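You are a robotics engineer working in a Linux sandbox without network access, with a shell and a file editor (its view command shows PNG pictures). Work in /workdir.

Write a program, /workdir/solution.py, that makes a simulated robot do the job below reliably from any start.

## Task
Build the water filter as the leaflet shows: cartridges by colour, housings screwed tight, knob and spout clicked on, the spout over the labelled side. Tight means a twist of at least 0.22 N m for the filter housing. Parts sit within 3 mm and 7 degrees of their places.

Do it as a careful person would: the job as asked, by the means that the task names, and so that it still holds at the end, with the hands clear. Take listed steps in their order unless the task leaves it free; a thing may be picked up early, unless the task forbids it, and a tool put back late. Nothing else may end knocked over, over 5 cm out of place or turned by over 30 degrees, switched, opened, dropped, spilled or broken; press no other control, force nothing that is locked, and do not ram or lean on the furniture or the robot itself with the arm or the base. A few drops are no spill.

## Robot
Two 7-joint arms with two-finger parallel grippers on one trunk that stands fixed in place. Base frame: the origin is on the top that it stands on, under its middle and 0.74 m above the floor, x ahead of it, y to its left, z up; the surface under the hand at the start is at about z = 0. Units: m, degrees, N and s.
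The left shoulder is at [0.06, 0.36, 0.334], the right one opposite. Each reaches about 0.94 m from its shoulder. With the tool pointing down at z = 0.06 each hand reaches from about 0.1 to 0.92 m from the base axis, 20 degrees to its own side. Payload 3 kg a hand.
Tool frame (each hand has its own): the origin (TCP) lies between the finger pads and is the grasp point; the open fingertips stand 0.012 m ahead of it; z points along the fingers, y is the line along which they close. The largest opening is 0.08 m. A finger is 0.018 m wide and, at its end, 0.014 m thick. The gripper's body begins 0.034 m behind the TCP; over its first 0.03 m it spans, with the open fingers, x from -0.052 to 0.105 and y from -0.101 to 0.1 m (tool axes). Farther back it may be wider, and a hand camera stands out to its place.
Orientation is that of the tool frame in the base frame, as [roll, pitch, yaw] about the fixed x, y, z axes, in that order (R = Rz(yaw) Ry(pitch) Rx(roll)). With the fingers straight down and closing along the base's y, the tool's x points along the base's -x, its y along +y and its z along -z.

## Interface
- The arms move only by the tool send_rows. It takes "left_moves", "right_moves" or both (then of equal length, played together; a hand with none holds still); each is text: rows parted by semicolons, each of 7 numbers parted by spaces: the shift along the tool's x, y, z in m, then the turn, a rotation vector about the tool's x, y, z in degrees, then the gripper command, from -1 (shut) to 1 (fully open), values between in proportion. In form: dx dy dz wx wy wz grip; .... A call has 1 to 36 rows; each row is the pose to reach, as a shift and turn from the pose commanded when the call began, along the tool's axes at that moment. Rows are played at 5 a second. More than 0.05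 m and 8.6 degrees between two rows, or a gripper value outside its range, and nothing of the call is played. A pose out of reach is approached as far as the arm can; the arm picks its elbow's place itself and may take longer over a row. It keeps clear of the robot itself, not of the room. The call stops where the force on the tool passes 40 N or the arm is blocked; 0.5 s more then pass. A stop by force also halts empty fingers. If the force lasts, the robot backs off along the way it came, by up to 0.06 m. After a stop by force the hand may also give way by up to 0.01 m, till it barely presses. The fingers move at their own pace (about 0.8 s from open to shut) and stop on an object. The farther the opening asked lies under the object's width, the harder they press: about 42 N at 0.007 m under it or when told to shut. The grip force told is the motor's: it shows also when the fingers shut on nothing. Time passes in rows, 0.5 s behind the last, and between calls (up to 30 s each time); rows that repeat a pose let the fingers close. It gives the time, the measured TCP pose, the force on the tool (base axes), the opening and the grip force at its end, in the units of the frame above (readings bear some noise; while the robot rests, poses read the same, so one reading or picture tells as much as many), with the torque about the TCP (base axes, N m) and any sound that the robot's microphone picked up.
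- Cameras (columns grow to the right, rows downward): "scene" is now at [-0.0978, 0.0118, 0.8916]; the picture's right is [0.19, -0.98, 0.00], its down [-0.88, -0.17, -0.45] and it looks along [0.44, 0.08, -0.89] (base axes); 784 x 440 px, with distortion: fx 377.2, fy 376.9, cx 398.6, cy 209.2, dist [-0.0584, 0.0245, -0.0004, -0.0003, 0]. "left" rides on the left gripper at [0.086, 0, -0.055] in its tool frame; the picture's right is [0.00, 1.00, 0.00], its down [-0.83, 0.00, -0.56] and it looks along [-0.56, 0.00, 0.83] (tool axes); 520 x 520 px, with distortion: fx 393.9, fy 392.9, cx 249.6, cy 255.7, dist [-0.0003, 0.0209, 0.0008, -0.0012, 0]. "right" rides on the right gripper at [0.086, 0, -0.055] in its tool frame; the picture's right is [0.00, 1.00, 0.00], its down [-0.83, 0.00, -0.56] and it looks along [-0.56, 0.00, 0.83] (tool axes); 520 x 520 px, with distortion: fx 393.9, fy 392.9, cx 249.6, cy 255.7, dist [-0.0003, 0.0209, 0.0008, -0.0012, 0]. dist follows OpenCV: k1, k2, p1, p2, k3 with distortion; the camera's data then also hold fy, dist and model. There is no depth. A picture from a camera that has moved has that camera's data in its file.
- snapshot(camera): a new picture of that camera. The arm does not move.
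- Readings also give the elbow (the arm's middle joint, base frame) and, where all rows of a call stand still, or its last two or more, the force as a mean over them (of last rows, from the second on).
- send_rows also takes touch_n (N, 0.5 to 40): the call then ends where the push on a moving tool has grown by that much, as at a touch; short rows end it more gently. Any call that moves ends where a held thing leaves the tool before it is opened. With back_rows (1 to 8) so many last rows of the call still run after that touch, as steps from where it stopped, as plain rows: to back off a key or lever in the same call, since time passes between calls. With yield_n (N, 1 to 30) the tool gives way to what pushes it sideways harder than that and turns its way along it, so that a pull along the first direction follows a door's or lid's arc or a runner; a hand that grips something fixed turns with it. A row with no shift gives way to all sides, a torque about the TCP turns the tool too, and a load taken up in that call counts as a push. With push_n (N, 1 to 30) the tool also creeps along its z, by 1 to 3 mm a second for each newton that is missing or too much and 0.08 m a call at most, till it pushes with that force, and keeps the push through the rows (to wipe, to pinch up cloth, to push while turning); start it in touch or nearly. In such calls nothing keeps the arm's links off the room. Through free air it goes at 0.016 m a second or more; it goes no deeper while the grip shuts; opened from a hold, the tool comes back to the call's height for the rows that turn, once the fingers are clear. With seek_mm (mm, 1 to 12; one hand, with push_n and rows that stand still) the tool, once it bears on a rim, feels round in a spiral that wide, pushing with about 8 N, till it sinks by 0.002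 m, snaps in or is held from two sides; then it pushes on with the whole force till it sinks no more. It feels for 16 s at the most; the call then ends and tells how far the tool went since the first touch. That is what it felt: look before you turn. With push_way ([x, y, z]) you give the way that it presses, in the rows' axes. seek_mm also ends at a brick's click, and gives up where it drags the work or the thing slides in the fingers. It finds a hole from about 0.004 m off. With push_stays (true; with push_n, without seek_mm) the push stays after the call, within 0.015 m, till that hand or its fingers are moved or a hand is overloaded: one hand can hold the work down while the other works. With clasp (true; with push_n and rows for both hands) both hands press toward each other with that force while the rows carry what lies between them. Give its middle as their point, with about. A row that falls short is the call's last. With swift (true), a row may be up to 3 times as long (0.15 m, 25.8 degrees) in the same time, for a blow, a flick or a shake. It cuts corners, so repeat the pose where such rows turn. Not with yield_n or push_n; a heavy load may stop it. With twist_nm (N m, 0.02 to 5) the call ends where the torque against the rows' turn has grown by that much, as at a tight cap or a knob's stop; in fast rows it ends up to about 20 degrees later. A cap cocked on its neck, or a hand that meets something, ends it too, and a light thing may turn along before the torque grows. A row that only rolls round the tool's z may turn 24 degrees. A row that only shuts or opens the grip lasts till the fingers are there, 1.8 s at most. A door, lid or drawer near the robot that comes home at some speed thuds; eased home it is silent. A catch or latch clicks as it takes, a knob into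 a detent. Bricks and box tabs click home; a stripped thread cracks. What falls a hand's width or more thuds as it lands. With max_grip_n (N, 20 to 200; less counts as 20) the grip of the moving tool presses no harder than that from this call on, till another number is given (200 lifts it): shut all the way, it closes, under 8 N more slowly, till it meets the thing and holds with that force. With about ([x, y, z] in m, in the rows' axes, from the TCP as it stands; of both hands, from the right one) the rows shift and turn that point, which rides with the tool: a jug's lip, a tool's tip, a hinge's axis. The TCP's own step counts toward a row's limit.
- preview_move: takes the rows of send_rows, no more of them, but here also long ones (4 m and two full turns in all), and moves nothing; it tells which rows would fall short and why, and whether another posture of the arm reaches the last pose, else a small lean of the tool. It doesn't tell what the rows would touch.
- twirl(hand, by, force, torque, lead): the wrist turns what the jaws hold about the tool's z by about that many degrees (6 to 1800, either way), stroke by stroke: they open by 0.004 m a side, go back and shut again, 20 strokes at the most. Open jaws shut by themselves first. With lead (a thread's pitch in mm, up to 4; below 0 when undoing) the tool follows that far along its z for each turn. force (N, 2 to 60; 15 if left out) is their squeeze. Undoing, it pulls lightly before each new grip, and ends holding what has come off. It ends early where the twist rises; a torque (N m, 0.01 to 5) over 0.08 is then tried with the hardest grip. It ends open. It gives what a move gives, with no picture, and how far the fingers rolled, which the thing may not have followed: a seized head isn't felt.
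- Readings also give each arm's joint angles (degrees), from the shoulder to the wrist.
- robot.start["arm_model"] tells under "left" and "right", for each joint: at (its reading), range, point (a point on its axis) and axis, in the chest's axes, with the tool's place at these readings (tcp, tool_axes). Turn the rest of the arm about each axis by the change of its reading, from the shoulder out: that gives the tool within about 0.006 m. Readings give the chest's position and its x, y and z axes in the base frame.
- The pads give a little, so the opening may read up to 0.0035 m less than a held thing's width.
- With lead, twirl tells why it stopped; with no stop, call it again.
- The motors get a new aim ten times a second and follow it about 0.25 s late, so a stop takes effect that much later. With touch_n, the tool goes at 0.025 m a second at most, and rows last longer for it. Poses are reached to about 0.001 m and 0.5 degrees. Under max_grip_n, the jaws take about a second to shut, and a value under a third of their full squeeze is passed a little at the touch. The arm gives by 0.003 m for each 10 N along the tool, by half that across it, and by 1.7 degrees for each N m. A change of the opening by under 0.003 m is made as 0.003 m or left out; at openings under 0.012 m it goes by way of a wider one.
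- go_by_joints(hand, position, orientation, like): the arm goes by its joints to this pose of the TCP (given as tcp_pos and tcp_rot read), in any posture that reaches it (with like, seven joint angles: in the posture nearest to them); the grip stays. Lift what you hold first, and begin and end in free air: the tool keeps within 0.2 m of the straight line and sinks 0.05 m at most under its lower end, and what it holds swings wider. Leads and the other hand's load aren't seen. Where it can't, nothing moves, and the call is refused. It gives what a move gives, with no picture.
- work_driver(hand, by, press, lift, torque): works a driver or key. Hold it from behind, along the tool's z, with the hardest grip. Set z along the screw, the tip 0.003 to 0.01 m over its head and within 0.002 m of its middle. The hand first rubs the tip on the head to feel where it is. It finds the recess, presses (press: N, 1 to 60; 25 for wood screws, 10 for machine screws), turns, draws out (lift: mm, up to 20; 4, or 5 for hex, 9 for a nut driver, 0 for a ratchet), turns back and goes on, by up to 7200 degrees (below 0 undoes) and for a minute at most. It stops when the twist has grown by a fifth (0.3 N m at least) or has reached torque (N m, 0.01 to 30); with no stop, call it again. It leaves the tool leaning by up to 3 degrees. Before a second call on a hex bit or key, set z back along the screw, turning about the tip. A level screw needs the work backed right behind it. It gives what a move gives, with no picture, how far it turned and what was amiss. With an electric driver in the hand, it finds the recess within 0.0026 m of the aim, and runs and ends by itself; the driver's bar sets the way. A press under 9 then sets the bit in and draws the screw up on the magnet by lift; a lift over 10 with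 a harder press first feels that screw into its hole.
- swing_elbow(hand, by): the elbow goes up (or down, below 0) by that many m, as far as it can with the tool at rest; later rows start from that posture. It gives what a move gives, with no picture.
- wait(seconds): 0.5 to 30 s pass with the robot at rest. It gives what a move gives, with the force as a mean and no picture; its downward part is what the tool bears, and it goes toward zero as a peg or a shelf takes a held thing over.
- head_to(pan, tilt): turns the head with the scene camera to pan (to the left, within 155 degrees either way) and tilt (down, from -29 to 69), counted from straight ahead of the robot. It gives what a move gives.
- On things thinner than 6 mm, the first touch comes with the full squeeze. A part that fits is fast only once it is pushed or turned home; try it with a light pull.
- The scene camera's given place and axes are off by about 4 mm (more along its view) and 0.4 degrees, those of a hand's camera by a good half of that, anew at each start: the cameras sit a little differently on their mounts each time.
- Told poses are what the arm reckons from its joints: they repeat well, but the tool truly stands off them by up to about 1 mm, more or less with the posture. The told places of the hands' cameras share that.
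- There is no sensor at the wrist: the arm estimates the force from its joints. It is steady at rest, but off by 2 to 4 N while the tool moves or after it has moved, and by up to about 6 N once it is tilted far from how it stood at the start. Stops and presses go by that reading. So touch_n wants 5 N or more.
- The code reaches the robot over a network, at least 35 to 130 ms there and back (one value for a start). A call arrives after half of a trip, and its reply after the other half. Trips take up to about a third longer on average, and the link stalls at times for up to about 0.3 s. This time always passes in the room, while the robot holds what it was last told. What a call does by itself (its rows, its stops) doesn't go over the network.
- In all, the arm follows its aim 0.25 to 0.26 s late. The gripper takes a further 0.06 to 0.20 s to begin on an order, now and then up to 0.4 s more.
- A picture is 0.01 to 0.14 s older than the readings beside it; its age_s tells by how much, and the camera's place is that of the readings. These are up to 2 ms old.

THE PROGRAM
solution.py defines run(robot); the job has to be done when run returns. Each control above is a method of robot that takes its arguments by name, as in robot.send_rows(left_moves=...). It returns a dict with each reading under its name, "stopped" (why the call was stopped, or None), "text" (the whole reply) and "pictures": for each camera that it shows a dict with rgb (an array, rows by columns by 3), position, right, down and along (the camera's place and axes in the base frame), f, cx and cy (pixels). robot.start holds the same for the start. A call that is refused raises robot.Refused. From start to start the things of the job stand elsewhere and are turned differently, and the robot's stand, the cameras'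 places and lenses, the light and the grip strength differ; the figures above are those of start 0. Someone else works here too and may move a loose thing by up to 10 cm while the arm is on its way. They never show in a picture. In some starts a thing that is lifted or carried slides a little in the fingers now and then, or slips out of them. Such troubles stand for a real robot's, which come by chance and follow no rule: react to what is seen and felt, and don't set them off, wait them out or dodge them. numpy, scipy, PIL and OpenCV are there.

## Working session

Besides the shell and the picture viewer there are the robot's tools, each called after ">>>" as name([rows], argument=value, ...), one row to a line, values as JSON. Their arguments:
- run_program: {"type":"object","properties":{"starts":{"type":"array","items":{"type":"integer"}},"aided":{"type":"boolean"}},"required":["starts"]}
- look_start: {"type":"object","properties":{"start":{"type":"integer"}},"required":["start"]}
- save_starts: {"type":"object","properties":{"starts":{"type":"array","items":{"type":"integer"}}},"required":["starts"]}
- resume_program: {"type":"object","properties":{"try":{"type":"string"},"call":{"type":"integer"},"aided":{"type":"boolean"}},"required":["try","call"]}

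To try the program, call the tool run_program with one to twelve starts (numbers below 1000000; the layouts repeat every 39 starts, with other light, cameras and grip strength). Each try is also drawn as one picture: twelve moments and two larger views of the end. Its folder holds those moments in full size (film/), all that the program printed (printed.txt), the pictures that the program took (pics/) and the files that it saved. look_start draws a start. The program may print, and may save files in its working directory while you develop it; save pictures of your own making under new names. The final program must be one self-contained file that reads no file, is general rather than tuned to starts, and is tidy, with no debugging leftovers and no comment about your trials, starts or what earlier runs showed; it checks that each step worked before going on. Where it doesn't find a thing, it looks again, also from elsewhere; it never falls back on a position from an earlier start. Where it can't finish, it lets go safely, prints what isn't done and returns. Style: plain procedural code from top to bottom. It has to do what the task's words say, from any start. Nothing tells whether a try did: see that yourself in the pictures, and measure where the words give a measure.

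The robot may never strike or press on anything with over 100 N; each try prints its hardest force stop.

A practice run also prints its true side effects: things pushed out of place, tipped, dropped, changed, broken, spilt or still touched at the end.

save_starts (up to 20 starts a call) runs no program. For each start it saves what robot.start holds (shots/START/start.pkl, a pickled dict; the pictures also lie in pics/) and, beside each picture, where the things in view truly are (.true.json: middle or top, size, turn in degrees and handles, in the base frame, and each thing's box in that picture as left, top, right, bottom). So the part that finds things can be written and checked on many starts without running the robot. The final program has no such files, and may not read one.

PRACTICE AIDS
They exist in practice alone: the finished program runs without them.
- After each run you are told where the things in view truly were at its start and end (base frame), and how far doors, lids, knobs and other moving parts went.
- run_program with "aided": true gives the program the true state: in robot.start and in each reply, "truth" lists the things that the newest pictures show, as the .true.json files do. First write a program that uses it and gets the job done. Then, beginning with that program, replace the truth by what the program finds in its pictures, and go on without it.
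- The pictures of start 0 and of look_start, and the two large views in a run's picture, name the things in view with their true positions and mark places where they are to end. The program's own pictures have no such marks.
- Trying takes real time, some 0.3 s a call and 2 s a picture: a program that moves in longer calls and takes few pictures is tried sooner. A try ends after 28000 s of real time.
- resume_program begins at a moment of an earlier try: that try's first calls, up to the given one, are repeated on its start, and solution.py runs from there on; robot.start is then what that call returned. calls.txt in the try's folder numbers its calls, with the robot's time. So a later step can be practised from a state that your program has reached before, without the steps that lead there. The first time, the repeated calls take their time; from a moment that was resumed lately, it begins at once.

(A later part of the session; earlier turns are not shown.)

>>> run_program(starts=[106,107,108,109,110,111,112,113,114,115], aided=true)

```text
start 106: the program ran to its end; ended at 1126 s after 656 calls; force stops 0; side effects: none; picture: runs/030_start106/film.png
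truly, at the start (base frame, m): filter base middle [0.228, 0.086, 0.032], turned 51.0 degrees; sealing ring middle [0.485, 0.209, 0.023], turned -95.0 degrees; sediment cartridge middle [0.3, 0.366, 0.056], turned -27.0 degrees; sealing ring middle [0.477, 0.123, 0.023], turned -95.0 degrees; carbon cartridge middle [0.444, 0.398, 0.056], turned -155.0 degrees; sealing ring middle [0.47, 0.036, 0.023], turned -95.0 degrees; mineral cartridge middle [0.346, 0.294, 0.056], turned -69.0 degrees; filter housing middle [0.277, -0.218, 0.065], turned 141.0 degrees; filter housing middle [0.414, -0.308, 0.028], turned 92.0 degrees; filter housing middle [0.538, -0.205, 0.028], turned 139.0 degrees; valve knob middle [0.451, 0.33, 0.01], turned 146.0 degrees; filter spout middle [0.472, -0.063, 0.095], turned -5.0 degrees; filter leaflet middle [0.659, 0.121, 0.133], turned -88.0 degrees; ribbed parts board middle [0.475, 0.1, 0.016], turned -95.0 degrees
truly, at the end (base frame, m): filter base middle [0.226, 0.085, 0.032], turned 51.0 degrees; sealing ring middle [0.247, 0.112, 0.04], turned -175.0 degrees; sediment cartridge middle [0.14, -0.019, 0.093], turned -6.0 degrees; sealing ring middle [0.195, 0.046, 0.039], turned -164.0 degrees; carbon cartridge middle [0.194, 0.046, 0.093], turned 76.0 degrees; sealing ring middle [0.141, -0.02, 0.04], turned -168.0 degrees; mineral cartridge middle [0.249, 0.111, 0.093], turned -123.0 degrees; filter housing middle [0.141, -0.02, 0.107], turned 124.0 degrees; filter housing middle [0.195, 0.046, 0.107], turned -22.0 degrees; filter housing middle [0.249, 0.112, 0.107], turned -119.0 degrees; valve knob middle [0.323, 0.202, 0.055], turned -148.0 degrees; filter spout middle [0.319, 0.145, 0.124], turned 51.0 degrees; lid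 middle [0.69, -0.69, 0.283], turned -90.0 degrees
Trouble: the ring 3 left the fingers
Trouble: the blue cartridge left the fingers
Trouble: the blue cartridge left the fingers
Trouble: the blue cartridge left the fingers
Trouble: the housing 2 is not where it was
The filter is built.
calls 656 time 1125.5 cpu 167

start 107: the program ran to its end; ended at 897 s after 536 calls; force stops 0; side effects: none; picture: runs/030_start107/film.png
truly, at the start (base frame, m): filter base middle [0.155, 0.03, 0.032], turned -78.0 degrees; sealing ring middle [0.41, 0.245, 0.023], turned -89.0 degrees; sediment cartridge middle [0.233, 0.318, 0.056], turned -81.0 degrees; sealing ring middle [0.411, 0.158, 0.023], turned -89.0 degrees; carbon cartridge middle [0.247, 0.496, 0.056], turned -66.0 degrees; sealing ring middle [0.413, 0.071, 0.023], turned -89.0 degrees; mineral cartridge middle [0.308, 0.267, 0.056], turned 24.0 degrees; filter housing middle [0.32, -0.195, 0.028], turned -131.0 degrees; filter housing middle [0.43, -0.388, 0.028], turned 104.0 degrees; filter housing middle [0.505, -0.231, 0.028], turned -126.0 degrees; valve knob middle [0.36, 0.41, 0.01], turned -157.0 degrees; filter spout middle [0.424, -0.026, 0.095], turned 1.0 degrees; filter leaflet middle [0.602, 0.086, 0.133], turned -87.0 degrees; ribbed parts board middle [0.412, 0.135, 0.016], turned -89.0 degrees
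truly, at the end (base frame, m): filter base middle [0.154, 0.031, 0.032], turned -78.0 degrees; sealing ring middle [0.125, 0.162, 0.04], turned -16.0 degrees; sediment cartridge middle [0.124, 0.163, 0.093], turned -128.0 degrees; sealing ring middle [0.142, 0.081, 0.04], turned -15.0 degrees; carbon cartridge middle [0.144, 0.08, 0.093], turned -129.0 degrees; sealing ring middle [0.162, -0.003, 0.04], turned -107.0 degrees; mineral cartridge middle [0.161, -0.003, 0.093], turned 21.0 degrees; filter housing middle [0.161, -0.003, 0.107], turned 125.0 degrees; filter housing middle [0.125, 0.163, 0.107], turned 95.0 degrees; filter housing middle [0.143, 0.08, 0.107], turned -10.0 degrees; valve knob middle [0.186, -0.117, 0.055], turned 173.0 degrees; filter spout middle [0.144, -0.079, 0.124], turned -76.0 degrees; lid middle [0.64, -0.69, 0.283], turned -90.0 degrees
Trouble: it found no way there; nothing moved
Trouble: the housing 3 is not where it was
The filter is built.
calls 536 time 897.1 cpu 87

start 108: the program ran to its end; ended at 1049 s after 598 calls; force stops 0; side effects: none; picture: runs/030_start108/film.png
truly, at the start (base frame, m): filter base middle [0.33, 0.067, 0.032], turned -91.0 degrees; sealing ring middle [0.485, 0.221, 0.023], turned -94.0 degrees; sediment cartridge middle [0.294, 0.413, 0.056], turned 96.0 degrees; sealing ring middle [0.479, 0.134, 0.023], turned -94.0 degrees; carbon cartridge middle [0.419, 0.493, 0.056], turned 12.0 degrees; sealing ring middle [0.474, 0.047, 0.023], turned -94.0 degrees; mineral cartridge middle [0.181, 0.227, 0.056], turned -109.0 degrees; filter housing middle [0.396, -0.199, 0.028], turned -119.0 degrees; filter housing middle [0.334, -0.34, 0.028], turned 167.0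 degrees; filter housing middle [0.535, -0.215, 0.028], turned -132.0 degrees; valve knob middle [0.43, 0.334, 0.01], turned -124.0 degrees; filter spout middle [0.477, -0.051, 0.095], turned -4.0 degrees; filter leaflet middle [0.659, 0.083, 0.133], turned -87.0 degrees; ribbed parts board middle [0.478, 0.111, 0.016], turned -94.0 degrees
truly, at the end (base frame, m): filter base middle [0.326, 0.067, 0.032], turned -91.0 degrees; sealing ring middle [0.329, 0.203, 0.04], turned 158.0 degrees; sediment cartridge middle [0.33, 0.202, 0.093], turned 105.0 degrees; sealing ring middle [0.327, 0.118, 0.04], turned -140.0 degrees; carbon cartridge middle [0.328, 0.116, 0.093], turned -64.0 degrees; sealing ring middle [0.325, 0.032, 0.04], turned -102.0 degrees; mineral cartridge middle [0.326, 0.033, 0.093], turned -140.0 degrees; filter housing middle [0.33, 0.202, 0.107], turned -86.0 degrees; filter housing middle [0.325, 0.032, 0.107], turned 35.0 degrees; filter housing middle [0.328, 0.117, 0.107], turned -43.0 degrees; valve knob middle [0.322, -0.085, 0.055], turned -126.0 degrees; filter spout middle [0.29, -0.038, 0.124], turned -89.0 degrees; lid middle [0.69, -0.69, 0.283], turned -90.0 degrees
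Trouble: the beige cartridge left the fingers
Trouble: the housing 3 left the fingers
Trouble: the housing 3 left the fingers
Trouble: the housing 3 left the fingers
The filter is built.
calls 598 time 1048.7 cpu 165

start 109: the program ran to its end; ended at 746 s after 478 calls; force stops 0; side effects: none; picture: runs/030_start109/film.png
truly, at the start (base frame, m): filter base middle [0.235, 0.017, 0.032], turned 105.0 degrees; sealing ring middle [0.442, 0.209, 0.023], turned -97.0 degrees; sediment cartridge middle [0.309, 0.34, 0.056], turned -51.0 degrees; sealing ring middle [0.431, 0.122, 0.023], turned -97.0 degrees; carbon cartridge middle [0.279, 0.439, 0.056], turned -122.0 degrees; sealing ring middle [0.421, 0.036, 0.023], turned -97.0 degrees; mineral cartridge middle [0.289, 0.256, 0.056], turned 171.0 degrees; filter housing middle [0.182, -0.24, 0.028], turned -21.0 degrees; filter housing middle [0.339, -0.389, 0.028], turned 81.0 degrees; filter housing middle [0.576, -0.286, 0.028], turned -139.0 degrees; valve knob middle [0.415, 0.329, 0.01], turned 150.0 degrees; filter spout middle [0.419, -0.062, 0.095], turned -7.0 degrees; filter leaflet middle [0.669, 0.117, 0.133], turned -89.0 degrees; ribbed parts board middle [0.429, 0.1, 0.016], turned -97.0 degrees
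truly, at the end (base frame, m): filter base middle [0.236, 0.018, 0.032], turned 105.0 degrees; sealing ring middle [0.27, -0.112, 0.039], turned 172.0 degrees; sediment cartridge middle [0.271, -0.112, 0.093], turned -50.0 degrees; sealing ring middle [0.226, 0.051, 0.039], turned -95.0 degrees; carbon cartridge middle [0.249, -0.03, 0.093], turned 29.0 degrees; sealing ring middle [0.248, -0.03, 0.039], turned -96.0 degrees; mineral cartridge middle [0.227, 0.052, 0.093], turned -159.0 degrees; filter housing middle [0.249, -0.03, 0.107], turned -99.0 degrees; filter housing middle [0.227, 0.052, 0.107], turned -85.0 degrees; filter housing middle [0.271, -0.112, 0.107], turned -159.0 degrees; valve knob middle [0.197, 0.165, 0.055], turned -172.0 degrees; filter spout middle [0.242, 0.126, 0.124], turned 101.0 degrees; lid middle [0.69, -0.69, 0.283], turned -90.0 degrees
The filter is built.
calls 478 time 746.4 cpu 48

start 110: the program ran to its end; ended at 829 s after 490 calls; force stops 0; side effects: none; picture: runs/030_start110/film.png
truly, at the start (base frame, m): filter base middle [0.296, -0.01, 0.032], turned -89.0 degrees; sealing ring middle [0.476, 0.167, 0.023], turned -103.0 degrees; sediment cartridge middle [0.428, 0.263, 0.056], turned -66.0 degrees; sealing ring middle [0.457, 0.082, 0.023], turned -103.0 degrees; carbon cartridge middle [0.516, 0.368, 0.056], turned -77.0 degrees; sealing ring middle [0.438, -0.003, 0.023], turned -103.0 degrees; mineral cartridge middle [0.307, 0.248, 0.056], turned -150.0 degrees; filter housing middle [0.202, -0.313, 0.028], turned -100.0 degrees; filter housing middle [0.37, -0.365, 0.028], turned 71.0 degrees; filter housing middle [0.543, -0.35, 0.028], turned 32.0 degrees; valve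 knob middle [0.402, 0.349, 0.01], turned -167.0 degrees; filter spout middle [0.426, -0.101, 0.095], turned -13.0 degrees; filter leaflet middle [0.661, -0.004, 0.133], turned -92.0 degrees; ribbed parts board middle [0.452, 0.059, 0.016], turned -103.0 degrees
truly, at the end (base frame, m): filter base middle [0.296, -0.009, 0.032], turned -88.0 degrees; sealing ring middle [0.297, -0.043, 0.04], turned -145.0 degrees; sediment cartridge middle [0.292, 0.126, 0.093], turned -65.0 degrees; sealing ring middle [0.294, 0.041, 0.04], turned -97.0 degrees; carbon cartridge middle [0.295, 0.041, 0.093], turned -76.0 degrees; sealing ring middle [0.293, 0.125, 0.04], turned -173.0 degrees; mineral cartridge middle [0.296, -0.043, 0.093], turned -163.0 degrees; filter housing middle [0.297, -0.044, 0.107], turned -88.0 degrees; filter housing middle [0.292, 0.126, 0.107], turned -90.0 degrees; filter housing middle [0.294, 0.041, 0.107], turned -97.0 degrees; valve knob middle [0.3, -0.161, 0.055], turned 120.0 degrees; filter spout middle [0.265, -0.114, 0.124], turned -90.0 degrees
The filter is built.
calls 490 time 829.1 cpu 78

start 111: the program ran to its end; ended at 870 s after 548 calls; force stops 0; side effects: none; picture: runs/030_start111/film.png
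truly, at the start (base frame, m): filter base middle [0.239, 0.078, 0.032], turned 44.0 degrees; sealing ring middle [0.505, 0.239, 0.023], turned -90.0 degrees; sediment cartridge middle [0.289, 0.398, 0.056], turned -141.0 degrees; sealing ring middle [0.506, 0.152, 0.023], turned -90.0 degrees; carbon cartridge middle [0.407, 0.382, 0.056], turned -121.0 degrees; sealing ring middle [0.506, 0.065, 0.023], turned -90.0 degrees; mineral cartridge middle [0.3, 0.299, 0.056], turned -49.0 degrees; filter housing middle [0.268, -0.165, 0.028], turned -178.0 degrees; filter housing middle [0.343, -0.251, 0.028], turned -10.0 degrees; filter housing middle [0.499, -0.226, 0.028], turned -170.0 degrees; valve knob middle [0.47, 0.315, 0.01], turned -124.0 degrees; filter spout middle [0.517, -0.033, 0.095], turned 0.0 degrees; filter leaflet middle [0.669, 0.043, 0.133], turned -90.0 degrees; ribbed parts board middle [0.506, 0.129, 0.016], turned -90.0 degrees
truly, at the end (base frame, m): filter base middle [0.238, 0.078, 0.032], turned 44.0 degrees; sealing ring middle [0.14, -0.015, 0.04], turned -131.0 degrees; sediment cartridge middle [0.14, -0.015, 0.093], turned 143.0 degrees; sealing ring middle [0.263, 0.102, 0.04], turned -148.0 degrees; carbon cartridge middle [0.201, 0.043, 0.093], turned 163.0 degrees; sealing ring middle [0.201, 0.044, 0.04], turned -150.0 degrees; mineral cartridge middle [0.262, 0.102, 0.093], turned -5.0 degrees; filter housing middle [0.201, 0.043, 0.107], turned 32.0 degrees; filter housing middle [0.14, -0.015, 0.107], turned -80.0 degrees; filter housing middle [0.263, 0.102, 0.107], turned -35.0 degrees; valve knob middle [0.347, 0.183, 0.055], turned -171.0 degrees; filter spout middle [0.336, 0.126, 0.124], turned 43.0 degrees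; lid middle [0.69, -0.69, 0.283], turned -90.0 degrees
Trouble: the housing 1 left the fingers
The filter is built.
calls 548 time 869.8 cpu 80

start 112: the program ran to its end; ended at 719 s after 461 calls; force stops 0; side effects: none; picture: runs/030_start112/film.png
truly, at the start (base frame, m): filter base middle [0.262, -0.033, 0.032], turned -69.0 degrees; sealing ring middle [0.481, 0.137, 0.023], turned -86.0 degrees; sediment cartridge middle [0.397, 0.228, 0.056], turned 146.0 degrees; sealing ring middle [0.487, 0.05, 0.023], turned -86.0 degrees; carbon cartridge middle [0.479, 0.304, 0.056], turned -45.0 degrees; sealing ring middle [0.493, -0.037, 0.023], turned -86.0 degrees; mineral cartridge middle [0.202, 0.196, 0.056], turned 158.0 degrees; filter housing middle [0.306, -0.286, 0.028], turned 10.0 degrees; filter housing middle [0.313, -0.43, 0.028], turned 49.0 degrees; filter housing middle [0.516, -0.345, 0.028], turned -75.0 degrees; valve knob middle [0.47, 0.215, 0.01], turned 161.0 degrees; filter spout middle [0.51, -0.134, 0.095], turned 4.0 degrees; filter leaflet middle [0.665, -0.041, 0.133], turned -92.0 degrees; ribbed parts board middle [0.489, 0.027, 0.016], turned -86.0 degrees
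truly, at the end (base frame, m): filter base middle [0.261, -0.033, 0.032], turned -69.0 degrees; sealing ring middle [0.273, -0.065, 0.04], turned -125.0 degrees; sediment cartridge middle [0.213, 0.094, 0.093], turned -178.0 degrees; sealing ring middle [0.243, 0.014, 0.039], turned -91.0 degrees; carbon cartridge middle [0.243, 0.013, 0.093], turned -100.0 degrees; sealing ring middle [0.213, 0.093, 0.04], turned -21.0 degrees; mineral cartridge middle [0.274, -0.065, 0.093], turned 103.0 degrees; filter housing middle [0.244, 0.014, 0.107], turned -77.0 degrees; filter housing middle [0.274, -0.066, 0.107], turned -46.0 degrees; filter housing middle [0.213, 0.093, 0.107], turned 1.0 degrees; valve knob middle [0.315, -0.175, 0.055], turned 136.0 degrees; filter spout middle [0.267, -0.142, 0.124], turned -70.0 degrees
The filter is built.
calls 461 time 719.3 cpu 44

start 113: the program ran to its end; ended at 732 s after 466 calls; force stops 0; side effects: none; picture: runs/030_start113/film.png
truly, at the start (base frame, m): filter base middle [0.327, -0.048, 0.032], turned -86.0 degrees; sealing ring middle [0.497, 0.071, 0.023], turned -89.0 degrees; sediment cartridge middle [0.241, 0.21, 0.056], turned 150.0 degrees; sealing ring middle [0.498, -0.016, 0.023], turned -89.0 degrees; carbon cartridge middle [0.237, 0.304, 0.056], turned 46.0 degrees; sealing ring middle [0.499, -0.103, 0.023], turned -89.0 degrees; mineral cartridge middle [0.339, 0.236, 0.056], turned -115.0 degrees; filter housing middle [0.355, -0.279, 0.028], turned 97.0 degrees; filter housing middle [0.34, -0.461, 0.028], turned -77.0 degrees; filter housing middle [0.459, -0.288, 0.028], turned -9.0 degrees; valve knob middle [0.34, 0.306, 0.01], turned -13.0 degrees; filter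 spout middle [0.511, -0.201, 0.095], turned 1.0 degrees; filter leaflet middle [0.666, 0.064, 0.133], turned -92.0 degrees; ribbed parts board middle [0.499, -0.039, 0.016], turned -89.0 degrees
truly, at the end (base frame, m): filter base middle [0.328, -0.047, 0.032], turned -86.0 degrees; sealing ring middle [0.318, 0.087, 0.039], turned -25.0 degrees; sediment cartridge middle [0.318, 0.088, 0.093], turned 124.0 degrees; sealing ring middle [0.325, 0.003, 0.04], turned -133.0 degrees; carbon cartridge middle [0.324, 0.003, 0.093], turned -10.0 degrees; sealing ring middle [0.33, -0.083, 0.039], turned -90.0 degrees; mineral cartridge middle [0.331, -0.082, 0.093], turned 174.0 degrees; filter housing middle [0.324, 0.002, 0.107], turned 79.0 degrees; filter housing middle [0.318, 0.087, 0.107], turned -140.0 degrees; filter housing middle [0.33, -0.082, 0.107], turned -98.0 degrees; valve knob middle [0.339, -0.199, 0.055], turned -53.0 degrees; filter spout middle [0.302, -0.154, 0.124], turned -87.0 degrees
The filter is built.
calls 466 time 731.5 cpu 45

start 114: the program ran to its end; ended at 1162 s after 650 calls; force stops 0; side effects: none; picture: runs/030_start114/film.png
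truly, at the start (base frame, m): filter base middle [0.138, 0.009, 0.032], turned 79.0 degrees; sealing ring middle [0.396, 0.163, 0.023], turned -94.0 degrees; sediment cartridge middle [0.251, 0.354, 0.056], turned 67.0 degrees; sealing ring middle [0.391, 0.077, 0.023], turned -94.0 degrees; carbon cartridge middle [0.314, 0.573, 0.056], turned 44.0 degrees; sealing ring middle [0.385, -0.01, 0.023], turned -94.0 degrees; mineral cartridge middle [0.281, 0.18, 0.056], turned 30.0 degrees; filter housing middle [0.287, -0.196, 0.065], turned -107.0 degrees; filter housing middle [0.304, -0.375, 0.028], turned 27.0 degrees; filter housing middle [0.488, -0.225, 0.028], turned 31.0 degrees; valve knob middle [0.32, 0.281, 0.01], turned -55.0 degrees; filter spout middle [0.388, -0.109, 0.095], turned -4.0 degrees; filter leaflet middle [0.611, 0.186, 0.133], turned -93.0 degrees; ribbed parts board middle [0.389, 0.054, 0.016], turned -94.0 degrees
truly, at the end (base frame, m): filter base middle [0.136, 0.01, 0.032], turned 78.0 degrees; sealing ring middle [0.125, -0.038, 0.04], turned -60.0 degrees; sediment cartridge middle [0.108, -0.122, 0.093], turned 175.0 degrees; sealing ring middle [0.109, -0.122, 0.04], turned -167.0 degrees; carbon cartridge middle [0.126, -0.039, 0.093], turned -63.0 degrees; sealing ring middle [0.144, 0.043, 0.04], turned 54.0 degrees; mineral cartridge middle [0.143, 0.044, 0.093], turned 123.0 degrees; filter housing middle [0.108, -0.122, 0.107], turned -169.0 degrees; filter housing middle [0.126, -0.039, 0.107], turned -94.0 degrees; filter housing middle [0.144, 0.044, 0.107], turned 84.0 degrees; valve knob middle [0.168, 0.159, 0.055], turned -22.0 degrees; filter spout middle [0.191, 0.105, 0.124], turned 77.0 degrees; lid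 middle [0.64, -0.69, 0.283], turned -90.0 degrees
Trouble: the ring 3 left the fingers
Trouble: the black cartridge left the fingers
Trouble: the housing 1 has turned in the fingers
Trouble: the housing 1 has turned in the fingers
The filter is built.
calls 650 time 1162.0 cpu 156

start 115: the program ran to its end; ended at 961 s after 562 calls; force stops 0; side effects: none; picture: runs/030_start115/film.png
truly, at the start (base frame, m): filter base middle [0.23, -0.008, 0.032], turned -81.0 degrees; sealing ring middle [0.388, 0.114, 0.023], turned -94.0 degrees; sediment cartridge middle [0.378, 0.303, 0.056], turned -179.0 degrees; sealing ring middle [0.382, 0.027, 0.023], turned -94.0 degrees; carbon cartridge middle [0.386, 0.365, 0.056], turned 168.0 degrees; sealing ring middle [0.377, -0.059, 0.023], turned -94.0 degrees; mineral cartridge middle [0.246, 0.218, 0.056], turned -84.0 degrees; filter housing middle [0.232, -0.277, 0.065], turned -117.0 degrees; filter housing middle [0.317, -0.433, 0.028], turned 105.0 degrees; filter housing middle [0.491, -0.254, 0.028], turned 28.0 degrees; valve knob middle [0.429, 0.227, 0.01], turned -80.0 degrees; filter spout middle [0.381, -0.158, 0.095], turned -4.0 degrees; filter leaflet middle [0.592, 0.041, 0.133], turned -85.0 degrees; ribbed parts board middle [0.381, 0.004, 0.016], turned -94.0 degrees
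truly, at the end (base frame, m): filter base middle [0.231, -0.008, 0.032], turned -81.0 degrees; sealing ring middle [0.223, 0.04, 0.04], turned -78.0 degrees; sediment cartridge middle [0.211, 0.126, 0.093], turned -170.0 degrees; sealing ring middle [0.211, 0.125, 0.04], turned -94.0 degrees; carbon cartridge middle [0.223, 0.04, 0.093], turned 100.0 degrees; sealing ring middle [0.235, -0.043, 0.04], turned -92.0 degrees; mineral cartridge middle [0.236, -0.043, 0.093], turned -45.0 degrees; filter housing middle [0.211, 0.125, 0.107], turned -161.0 degrees; filter housing middle [0.223, 0.041, 0.107], turned -94.0 degrees; filter housing middle [0.236, -0.043, 0.107], turned -117.0 degrees; valve knob middle [0.253, -0.159, 0.055], turned -86.0 degrees; filter spout middle [0.213, -0.117, 0.124], turned -82.0 degrees
Trouble: the ring 2 left the fingers
Trouble: the ring 3 left the fingers
Trouble: the housing 2 left the fingers
Trouble: the housing 2 left the fingers
The filter is built.
calls 562 time 961.1 cpu 134
```

```bash
cd /workdir; for s in 106 107 108 109 110 111 112 113 114 115; do grep -E "(over|fitted) spout|hold spout" runs/030_start$s/log.txt | tail -3 | sed -E 's/true offset//; s/.*(yaw [-0-9.\/]+).*/\1/' | tr '\n' ' '; echo; done; for s in 106 108 114 115; do echo == $s; grep -E -B4 "Trouble" runs/030_start$s/log.txt | grep -E "SITE|PRINT|stopped|grip|hold" | sed -E "s/\[ *-?[0-9]+\. .*//; s/ F \[.*gap/ gap/; s/; the commanded.*//" | cut -c1-170; done
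```

```text
yaw -39.4/51.0 yaw 51.0 yaw 51.0 
yaw -168.1/-77.0 yaw -76.0 yaw -76.0 
yaw 178.5/-89.0 yaw -89.0 yaw -89.0 
yaw 15.1/101.0 yaw 101.0 yaw 101.0 
yaw -178.6/-89.0 yaw -89.0 yaw -90.0 
yaw -45.9/43.0 yaw 43.0 yaw 43.0 
yaw -159.9/-70.0 yaw -70.0 yaw -70.0 
yaw -176.0/-87.0 yaw -87.0 yaw -87.0 
yaw -11.8/78.0 yaw 78.0 yaw 77.0 
yaw -171.8/-82.0 yaw -82.0 yaw -82.0 
== 106
98 t157 grip left ring 3 z 0.0333 gap 0.0049 29.3
99 t159 SITE left ring 3 cost 0.35 lean 0   [0.2476 0.1123 0.037 ] 
100 t159    >> go_by_joints ['heard: thud', 'stopped (left hand): the held thing left the tool
100 t161 PRINT Trouble: the ring 3 left the fingers
205 t323 grip right blue cartridge z 0.0972 gap 0.0356 30.0
206 t323    >> send_rows ['stopped in row 7 (right hand): the held thing left the tool
206 t325 PRINT Trouble: the blue cartridge left the fingers
258 t434 grip left blue cartridge z 0.0965 gap 0.0359 29.6
259 t434    >> send_rows ['heard: thud', 'stopped in row 10 (left hand): the held thing left the tool
259 t437 PRINT Trouble: the blue cartridge left the fingers
291 t504 grip left blue cartridge z 0.0192 gap 0.0359 29.7
292 t507 SITE left blue cartridge cost 0.62 lean 75   [0.5  0.45 0.  ] 
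293 t507    >> go_by_joints ['stopped (left hand): the held thing left the tool
293 t510 PRINT Trouble: the blue cartridge left the fingers
417 t717 SITE right housing 2 cost 0.35 lean 90   [ 0.4162 -0.3727  0.0285] 
422 t725 PRINT Trouble: the housing 2 is not where it was
== 108
122 t183 grip left beige cartridge z 0.1003 gap 0.036 36.3
123 t183    >> send_rows ['stopped in row 4 (left hand): the held thing left the tool
123 t185 PRINT Trouble: the beige cartridge left the fingers
387 t627 grip left housing 3 z 0.0282 gap 0.053 35.8
388 t627    >> send_rows ['heard: thud', 'stopped in row 8 (left hand): the held thing left the tool
388 t630 PRINT Trouble: the housing 3 left the fingers
418 t704 grip left housing 3 z 0.0284 gap 0.0526 35.5
419 t704    >> send_rows ['heard: thud', 'stopped in row 8 (left hand): the held thing left the tool
419 t706 PRINT Trouble: the housing 3 left the fingers
449 t780 grip left housing 3 z 0.0292 gap 0.0528 36.0
450 t780    >> send_rows ['stopped in row 8 (left hand): the held thing left the tool
450 t782 PRINT Trouble: the housing 3 left the fingers
== 114
99 t156 grip left ring 3 z 0.0331 gap 0.0051 22.8
100 t158 SITE left ring 3 cost 0.35 lean 0   [0.1436 0.0435 0.037 ] 
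101 t158    >> go_by_joints ['stopped (left hand): the held thing left the tool
101 t161 PRINT Trouble: the ring 3 left the fingers
197 t327 grip left black cartridge z 0.0967 gap 0.0346 44.0
198 t330 SITE left black cartridge cost 0.47 lean 0   [ 0.1266 -0.0395  0.037 ] 
199 t330    >> go_by_joints ['heard: thud', 'stopped (left hand): the held thing left the tool
199 t333 PRINT Trouble: the black cartridge left the fingers
493 t866 grip right housing 1 z 0.1190 gap 0.0548 43.5
494 t869 SITE right housing 1 cost 0.37 lean 0   [0.1428 0.044  0.042 ] 
496 t872 hold housing 1 0.30 0.30 err[3.5 -2.4 -0.1] yaw 33.3/-43.0 tilt 1.5/6 change [ 0.7  0.2  1.6  1.4 -0.4  0. ]
496 t872 PRINT Trouble: the housing 1 has turned in the fingers
501 t879 SITE right housing 1 cost 0.39 lean 0   [0.1436 0.044  0.042 ] 
504 t886 hold housing 1 0.25 0.26 err[-4.9 -1.5 1.0] yaw -101.9/-178.0 tilt 0.9/5 change [ 1.2  0.1  1.2  0.8  0.7 -0.1]
504 t886 PRINT Trouble: the housing 1 has turned in the fingers
== 115
70 t113 grip right ring 2 z 0.0326 gap 0.0049 19.1
71 t115 SITE right ring 2 cost 0.30 lean 0   [0.2237 0.0393 0.037 ] 
72 t115    >> go_by_joints ['heard: thud', 'stopped (right hand): the held thing left the tool
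72 t117 PRINT Trouble: the ring 2 left the fingers
116 t190 grip right ring 3 z 0.0334 gap 0.0053 17.5
117 t190    >> send_rows ['heard: thud', 'stopped in row 9 (right hand): the held thing left the tool
117 t192 PRINT Trouble: the ring 3 left the fingers
317 t502 grip left housing 2 z 0.0290 gap 0.0551 31.6
318 t502    >> send_rows ['stopped in row 5 (left hand): the held thing left the tool
318 t504 PRINT Trouble: the housing 2 left the fingers
349 t586 grip left housing 2 z 0.0288 gap 0.0551 30.8
350 t588 SITE left housing 2 cost 0.52 lean -59   [0.5  0.35 0.  ] 
355 t598 hold housing 2 0.67 0.66 err[1.0 0.7 -1.5] yaw 60.1/79.0 tilt 0.2/1 change [ 0.3  0.4 -0.6  0.1  0.2 -0.2]
357 t599    >> send_rows ['stopped in row 13 (left hand): the held thing left the tool
357 t602 PRINT Trouble: the housing 2 left the fingers
```

```bash
cd /workdir; ls; wc -l src/*.py; cat dev/final.py; cat dev/mk.sh
```

```text
__pycache__
dev
pics
runs
shots
solution.py
src
src_bak1
src_bak2
src_bak3
src_bak4
start0
view
  232 src/p1.py
  110 src/p2.py
  105 src/p3.py
  193 src/p4.py
  343 src/p5.py
  390 src/p6.py
  126 src/p7.py
  498 src/p8.py
 1997 total
"""build the final solution.py: the sources without the note calls"""
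import glob,re,ast
s=''.join(open(f).read() for f in sorted(glob.glob('/workdir/src/p*.py')))
s=''.join(l for l in s.splitlines(True) if not re.match(r'\s*note\(',l))
ast.parse(s); assert 'note(' not in s
s=re.sub(r'\n+(# -{20,} )',r'\n\n\n\1',s)
open('/workdir/solution.py','w').write(s); print(len(s.splitlines()),'lines')
cd /workdir; cat src/p*.py dev/hooks.py $1 > solution.py; python3 -m py_compile solution.py; python3 -m pyflakes solution.py 2>/dev/null | grep -v redefinition
```

```bash
cd /workdir; cat src/p1.py src/p2.py
```

```text
"""Build the water filter in the leaflet's order: rings, cartridges, housings, knob, spout.

Things are found by their colours in overhead pictures and measured by fitting their outlines to
close pictures. Every move is checked against a model of the table, the things and the robot.
Poses are 4 x 4 matrices in the base frame; lengths are in metres and angles in degrees.
"""
import itertools
import time

import cv2
import numpy as np
from scipy.sparse.csgraph import dijkstra
from scipy.spatial.transform import Rotation

state = {}
things = {}


class Trouble(Exception):
    """A step did not go as planned."""


# ---------------------------------------------------------------------------------- geometry

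X, Y, Z = 0, 1, 2
inverse = np.linalg.inv


def length(vectors):
    return np.sqrt(np.einsum('...i,...i', vectors, vectors))


def ramp(value, low, high):
    return np.clip((value - low) / (high - low), 0, 1)


def shift(x=0.0, y=0.0, z=0.0):
    offset = np.stack(np.broadcast_arrays(x, y, z), -1)
    pose = np.zeros(offset.shape[:-1] + (4, 4)) + np.eye(4)
    pose[..., :3, 3] = offset
    return pose


def turn(axis, degrees):
    angle = np.radians(degrees)
    i, j = (axis + 1) % 3, (axis + 2) % 3
    pose = np.zeros(np.shape(angle) + (4, 4)) + np.eye(4)
    pose[..., i, i] = pose[..., j, j] = np.cos(angle)
    pose[..., j, i] = np.sin(angle)
    pose[..., i, j] = -np.sin(angle)
    return pose


def as_pose(motion):
    """The pose of six numbers: a shift and a rotation vector."""
    pose = shift(*motion[:3])
    pose[:3, :3] = Rotation.from_rotvec(np.radians(motion[3:])).as_matrix()
    return pose


def as_motion(pose):
    return np.r_[pose[:3, 3], np.degrees(Rotation.from_matrix(pose[:3, :3]).as_rotvec())]


def roll_pitch_yaw(pose):
    yaw = np.arctan2(pose[Y, X], pose[X, X])
    rest = turn(Z, -np.degrees(yaw)) @ pose
    roll, pitch = np.arctan2(-rest[Y, Z], rest[Y, Y]), np.arctan2(-rest[Z, X], rest[X, X])
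    return np.degrees([roll, pitch, yaw]).tolist()


def apply(pose, points):
    return points @ np.swapaxes(pose[..., :3, :3], -1, -2) + pose[..., None, :3, 3]


def at_height(pose, z):
    return shift(z=z - pose[Z, 3]) @ pose


def tilt_of(pose):
    return np.degrees(np.arccos(np.clip(pose[Z, Z], -1, 1)))


def grid(xs, ys, zs):
    return np.stack(np.meshgrid(xs, ys, zs, indexing='ij'), -1).reshape(-1, 3).astype(float)


def circles(*rims, x=0.0, y=0.0, count=40):
    """Points on level circles, each given as (radius, height)."""
    angle = np.linspace(0, 2 * np.pi, count, endpoint=False)
    return np.vstack([np.c_[x + r * np.cos(angle), y + r * np.sin(angle), z + 0 * angle]
                      for r, z in rims])


def block(xs, ys, zs, frame=np.eye(4)):
    """A solid is (pose, half sizes, radius): a block has no radius, a rod no half width."""
    low, high = np.sort([xs, ys, zs], 1).T
    return frame @ shift(*(low + high) / 2), (high - low) / 2, 0.0


def rod(radius, zs, x=0.0, y=0.0, frame=np.eye(4)):
    return frame @ shift(x, y, np.mean(zs)), np.array([0, 0, np.ptp(zs) / 2]), radius


def placed(pose, solids):
    return [(pose @ frame, half, radius) for frame, half, radius in solids]


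def skin(solids, gap=0.013):
    """Points on the surfaces of solids."""
    found = []
    for frame, half, radius in solids:
        xs, ys, zs = (np.linspace(-h, h, int(2 * h / gap) + 2) for h in half)
        if radius:
            points = circles(*[(radius, z) for z in zs], count=int(6.3 * radius / gap) + 4)
        else:
            points = grid(xs, ys, zs)
            points = points[np.isclose(abs(points), half).any(1)]
        found.append(apply(frame, points))
    return np.vstack(found)


def corner_distance(a, b):
    """The signed distance from a square corner, given those from its two sides."""
    return np.sqrt(np.maximum(a, 0) ** 2 + np.maximum(b, 0) ** 2) + np.minimum(np.maximum(a, b), 0)


def distance(points, solids, most=0.12):
    """How far each point is from the nearest solid, up to a limit; below zero inside."""
    flat = points.reshape(-1, 3)
    least = np.full(len(flat), most)
    low, high = flat.min(0) - most, flat.max(0) + most
    frames, halves, radii = map(np.array, zip(*solids))
    extent = np.einsum('nij,nj->ni', abs(frames[:, :3, :3]), halves) + radii[:, None]
    near = ((frames[:, :3, 3] + extent > low) & (frames[:, :3, 3] - extent < high)).all(1)
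    for frame, half, radius in zip(frames[near], halves[near], radii[near]):
        x, y, z = abs(frame[:3, :3].T @ (flat - frame[:3, 3]).T) - half[:, None]
        least = np.minimum(least, corner_distance(corner_distance(x, y) - radius, z))
    return least.reshape(points.shape[:-1])


def first_hit(origin, directions, solids, grow):
    """How far rays of unit length run before they enter one of the grown solids."""
    nearest = np.full(len(directions), np.inf)
    for frame, half, radius in solids:
        start, size = origin - frame[:3, 3], half + grow + [radius, radius, 0]
        close = np.flatnonzero(start @ start - (directions @ start) ** 2 < size @ size)
        if not len(close):
            continue
        start, way = start @ frame[:3, :3], frame[:3, :3].T @ directions[close].T + 1e-12
        middle, extent = -start[:, None] / way, abs(size[:, None] / way)
        enter, leave = (middle - extent).max(0), (middle + extent).min(0)
        if radius:
            square = way[X] ** 2 + way[Y] ** 2
            middle = -(start[:2] @ way[:2]) / square
            inside = middle ** 2 + (size[X] ** 2 - start[:2] @ start[:2]) / square
            extent = np.sqrt(inside.clip(0))
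            enter, leave = np.maximum(enter, middle - extent), np.minimum(leave, middle + extent)
        nearest[close] = np.minimum(nearest[close], np.where((enter < leave) & (enter > 0), enter, np.inf))
    return nearest


# ---------------------------------------------------------------------------------- the parts
# A part's frame has its origin in the middle of its underside as it is fitted, z up.

NECKS = (-0.135, -0.05, 0.035)
SOCKET, STEM = 0.105, 0.152
COLOURS = ('beige', 'black', 'blue')
RINGS_ON_BOARD = (-0.110, -0.023, 0.064)
HOLDERS = {'board': shift(0.124, 0.010, 0.0125), 'base': shift(SOCKET, 0, 0.0425)}
SPOUT_LEAN = 3
ARCH = shift(0.035, 0, 0.125)
LEAFLET_FRONT = shift(-0.096, 0, 0.002) @ turn(Y, 28)
SIZE = {'ring': (0.0285, 0.005), 'cartridge': (0.0185, 0.112), 'housing': (0.0285, 0.13),
        'knob': (0.014, 0.02)}
MIDDLE = {'spout': 0.08, **{kind: height / 2 for kind, (_, height) in SIZE.items()}}

SOLIDS = {
    'base': [block((-0.178, 0.178), (-0.043, 0.043), (0, 0.035)),
             *[rod(0.023, (0.036, 0.053), x) for x in NECKS],
             *[rod(0.006, (0.036, 0.063), x) for x in NECKS],
             rod(0.0105, (0.036, 0.058), SOCKET), rod(0.011, (0.036, 0.044), STEM),
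             rod(0.003, (0.044, 0.055), STEM)],
    'board': [block((-0.15, 0.15), (-0.04, 0.04), (0, 0.011)),
              block((-0.142, 0.096), (-0.014, 0.014), (0.011, 0.019)),
              rod(0.0095, (0.012, 0.032), 0.124, 0.010)],
    'leaflet': [block((0, 0.1), (-0.21, 0.21), (0, 0.297), LEAFLET_FRONT)],
    'ring': [rod(0.0275, (0.0005, 0.0045))],
    'cartridge': [rod(0.018, (0, 0.112)), rod(0.0185, (0.107, 0.112))],
    'housing': [rod(0.0285, (0, 0.02)), rod(0.0265, (0.02, 0.113)), rod(0.028, (0.113, 0.126)),
                rod(0.024, (0.126, 0.13))],
    'knob': [rod(0.0135, (0, 0.016)), rod(0.01, (0.016, 0.02))],
    'spout': [rod(0.005, (0, 0.125)), rod(0.009, (0.02, 0.043)), rod(0.005, (0.11, 0.125), 0.07),
              *[rod(0.005, (-0.007, 0.007), -0.0345, 0, ARCH @ turn(Y, a))
                for a in np.arange(11.25, 180, 22.5)]],
}


def rounded_rectangle(half_x, half_y, radius, z):
    return np.vstack([circles((radius, z), x=x * (half_x - radius), y=y * (half_y - radius), count=12)
                      for x in (-1, 1) for y in (-1, 1)])


# Each set of points stands for the outline of its convex hull.
OUTLINES = {
    'base': [np.vstack([rounded_rectangle(0.18, 0.045, 0.004, z) for z in (0.004, 0.032)]
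                       + [rounded_rectangle(0.1777, 0.0426, 0.002, z) for z in (0, 0.036)]),
             *[circles((0.023, 0.036), (0.023, 0.051), (0.022, 0.052), x=x) for x in NECKS],
             *[grid([x - 0.016, x + 0.016], [-0.04, -0.032], [0.0362]) for x in NECKS[1:]],
             circles((0.0106, 0.036), (0.0106, 0.0578), x=SOCKET),
             circles((0.011, 0.036), (0.011, 0.044), x=STEM),
             circles((0.003, 0.044), (0.003, 0.054), (0.002, 0.055), x=STEM)],
    'board': [grid([-0.15, 0.15], [-0.04, 0.04], [0, 0.012])],
    'ring': [circles((0.027, 0), (0.0282, 0.0011), (0.0282, 0.0039), (0.027, 0.005))],
    'cartridge': [circles((0.017, 0), (0.0184, 0.0015), (0.0184, 0.007)),
                  circles((0.0184, 0.105), (0.0184, 0.1105), (0.017, 0.112)),
                  circles((0.0178, 0.007), (0.0178, 0.105)),
                  *[circles((radius, z)) for radius in (0.0079, 0.017) for z in (0, 0.112)]],
    'housing': [circles((0.0283, 0), (0.0283, 0.02)), circles((0.0266, 0.02), (0.0266, 0.1122)),
                circles((0.0277, 0.1122), (0.0277, 0.1257), (0.0238, 0.13)), circles((0.0238, 0.13))],
    'knob': [circles((0.0137, 0), (0.0137, 0.016), (0.0109, 0.02))],
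    'leaflet': [apply(LEAFLET_FRONT, grid(0, [-0.21, 0.21], [0, 0.297]))],
    'collar': [circles((0.009, 0.02), (0.009, 0.043)), circles((0.009, 0.043))],
    # Chrome mirrors the table at its flanks, so that only the core of the spout's tube stands out.
    'spout': [circles((0.0066, 0.02), (0.0066, 0.043)), circles((0.0036, 0.045), (0.0036, 0.125)),
              circles((0.0036, 0.11), (0.0036, 0.125), x=0.07),
              *[apply(ARCH @ turn(Y, np.array([a, a + 22.5])),
                      circles((0.0036, 0), x=-0.035, count=16)).reshape(-1, 3)
                for a in np.arange(0, 180, 22.5)]],
}
SOLIDS['collar'] = SOLIDS['spout']


# ---------------------------------------------------------------------------------- the robot's shape

HANDS = ('left', 'right')
OTHER = {'left': 'right', 'right': 'left'}
MIRROR = {'left': -1, 'right': 1}
UPPER_ARM, FOREARM, HAND = np.array([[0.0825, 0, 0.316], [-0.0825, 0, 0.384], [-0.088, 0, 0.207]])
JOINT_AXES = (Z, Y, Z, Y, Z, Y, Z)
JOINT_OFFSETS = {3: UPPER_ARM, 4: FOREARM, 6: HAND}
LOWEST = np.array([-164, -99, -164, 35, -164, -33, -209])
HIGHEST = np.array([164, 99, 164, 174, 164, 179, 119])
PARKED = np.array([25., -22, -45, 90, 0, 100, -30])
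OVERHEAD = np.array([0., -19, 0, 117, 0, 117, 0])
ASIDE = np.array([[23., 7, 0, 91, 18, 122, 27], [-20, -5, 0, 105, -15, 122, 60]])
FINGERTIP = 0.013
STAND = [rod(0.025, (0, 0.8), frame=turn(Y, -6.8)), rod(0.05, (0, 0.1)),
         *[block((-0.1, 0.12), (y - 0.1, y + 0.1), (0, 0.03)) for y in (-0.36, 0.36)]]

# Balls that cover the right arm: link, centre in the link's frame, radius. The left arm mirrors it.
BALLS = np.array([
    [0, 0, 0, -0.27, 0.085], [0, -0.08, 0, -0.28, 0.08], [1, 0, 0, -0.17, 0.06],
    [1, 0, -0.03, -0.09, 0.06], [1, 0, -0.07, 0, 0.062], [1, 0, 0, 0, 0.06], [2, 0, 0.07, 0, 0.062],
    [2, 0, 0.035, 0.08, 0.06], [2, 0, 0, 0.16, 0.058], [3, 0, 0, 0.23, 0.058],
    [3, 0.045, 0.03, 0.28, 0.058], [3, 0.0825, 0.055, 0.316, 0.056], [4, 0, -0.055, 0, 0.056],
    [4, -0.045, -0.03, 0.04, 0.058], [4, -0.0825, 0, 0.1, 0.058], [5, 0, 0, -0.22, 0.058],
    [5, 0, 0.04, -0.17, 0.045], [5, 0, 0.07, -0.115, 0.04], [5, 0, 0.08, -0.06, 0.04],
    [5, 0, 0.075, 0, 0.055], [6, 0, 0, 0, 0.055], [6, -0.088, 0, -0.035, 0.05],
    [6, -0.088, 0, 0.02, 0.05], [7, 0, 0, -0.13, 0.047], [7, 0, 0.075, -0.11, 0.03],
    [7, 0, -0.075, -0.11, 0.03], [7, 0, 0.077, -0.06, 0.032], [7, 0, -0.077, -0.06, 0.032],
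    [7, 0, 0.035, -0.065, 0.034], [7, 0, -0.035, -0.065, 0.034], [7, -0.03, 0, -0.06, 0.028],
    [7, 0.093, 0, -0.065, 0.028], [7, 0.05, 0, -0.08, 0.018], [7, 0, 0.048, -0.012, 0.026],
    [7, 0, -0.048, -0.012, 0.026], [7, 0, 0, -0.01, 0.026]])
BALL_LINK, BALL_RADIUS = BALLS[:, 0].astype(int), BALLS[:, 4]

GRIPPER_BODY = [block((-0.022, 0.022), (-0.102, 0.102), (-0.034, -0.115)),
                block((-0.052, -0.022), (-0.018, 0.018), (-0.04, -0.08)),
                block((0.07, 0.113), (-0.016, 0.016), (-0.042, -0.088)),
                block((0.022, 0.07), (-0.012, 0.012), (-0.06, -0.095))]


def fingers(opening):
    finger = [block((-0.009, 0.009), (0, 0.015), (-0.009, FINGERTIP)),
              block((-0.0105, 0.0105), (-0.012, 0), (-0.03, 0), shift(0, 0.015, -0.008) @ turn(X, 27))]
    return placed(shift(y=opening / 2), finger) + placed(turn(Z, 180) @ shift(y=opening / 2), finger)


def links(hand, posture):
    """The frames of an arm's eight links; the last is the tool's."""
    frames = [shift(0.06, -0.36 * MIRROR[hand], 0.334) + np.zeros(np.shape(posture)[:-1] + (4, 4))]
    for joint, axis in enumerate(JOINT_AXES):
        step = turn(axis, posture[..., joint] * (MIRROR[hand] if axis == Z else 1))
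        step[..., :3, 3] = JOINT_OFFSETS.get(joint, 0)
        frames.append(frames[-1] @ step)
    return np.stack(frames, -3)


def tool_at(hand, posture):
    return links(hand, posture)[..., -1, :, :]


def arm_balls(hand, posture):
    frames = links(hand, posture)[..., BALL_LINK, :3, :]
    centres = BALLS[:, 1:4] * [1, MIRROR[hand], 1]
    return np.einsum('...nij,nj->...ni', frames[..., :3], centres) + frames[..., 3]


def postures(hand, tool):
    """The postures that reach a tool pose, for the last joint in steps of four degrees."""
    mirror = MIRROR[hand]
    last = np.arange(LOWEST[6] + 3, HIGHEST[6], 4.0)
    wrist = tool @ turn(Z, -mirror * last) @ shift(*-HAND)
    span = wrist[:, :3, 3] - [0.06, -0.36 * mirror, 0.334]
    upper, fore = length(UPPER_ARM), length(FOREARM)
    cosine = (length(span) ** 2 - upper ** 2 - fore ** 2) / (2 * upper * fore)
    elbow = np.degrees(np.arccos(cosine.clip(-1, 1)) + np.arctan2(UPPER_ARM[X], UPPER_ARM[Z])
                       - np.arctan2(FOREARM[X], FOREARM[Z]))
    in_forearm = turn(Y, -elbow)[:, :3, :3] @ UPPER_ARM + FOREARM
    in_wrist = np.einsum('nji,nj->ni', wrist[:, :3, :3], span)
    sine = -in_wrist[:, Y] / in_forearm[:, X]
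    possible = (abs(cosine) < 1) & (abs(sine) < 1)
    angle = np.degrees(np.arcsin(sine.clip(-1, 1)))
    found = []
    for roll, flip in itertools.product((angle, 180 - angle), (1, -1)):
        bend = np.degrees(np.arctan2(in_forearm[:, X] * np.cos(np.radians(roll)), in_forearm[:, Z])
                          - np.arctan2(in_wrist[:, X], in_wrist[:, Z]))
        arm = wrist @ turn(Y, -bend) @ turn(Z, -roll) @ turn(Y, -elbow)
        shoulder = np.degrees([mirror * np.arctan2(flip * arm[:, Y, Z], flip * arm[:, X, Z]),
                               flip * np.arccos(arm[:, Z, Z].clip(-1, 1)),
                               mirror * np.arctan2(flip * arm[:, Z, Y], -flip * arm[:, Z, X])])
        posture = (np.c_[shoulder.T, elbow, mirror * roll, bend, last] - LOWEST) % 360 + LOWEST
        found.append(posture[possible & (posture < HIGHEST).all(1)])
    return np.vstack(found)


def follow(hand, posture, goal):
    """Where the least joint motion leads on a short way to the goal, and whether it arrives."""
    signs = np.array([MIRROR[hand] if axis == Z else 1 for axis in JOINT_AXES])
    for _ in range(3):
        frames = links(hand, posture)[..., :3, :]
        tool = frames[..., -1, :, :]
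        spin = sum(np.cross(tool[..., i], goal[..., :3, i]) for i in range(3)) / 2
        error = np.concatenate([goal[..., :3, 3] - tool[..., 3], 0.3 * spin], -1)
        axes = np.stack([frames[..., i + 1, :, axis] for i, axis in enumerate(JOINT_AXES)], -2)
        axes = axes * signs[:, None]
        levers = tool[..., None, :, 3] - frames[..., 1:, :, 3]
        effect = np.concatenate([np.cross(axes, levers), 0.3 * axes], -1)
        normal = np.swapaxes(effect, -1, -2) @ effect + 1e-5 * np.eye(6)
        posture = posture + np.degrees(effect @ np.linalg.solve(normal, error[..., None]))[..., 0]
    return posture, length(error) < 0.002
```

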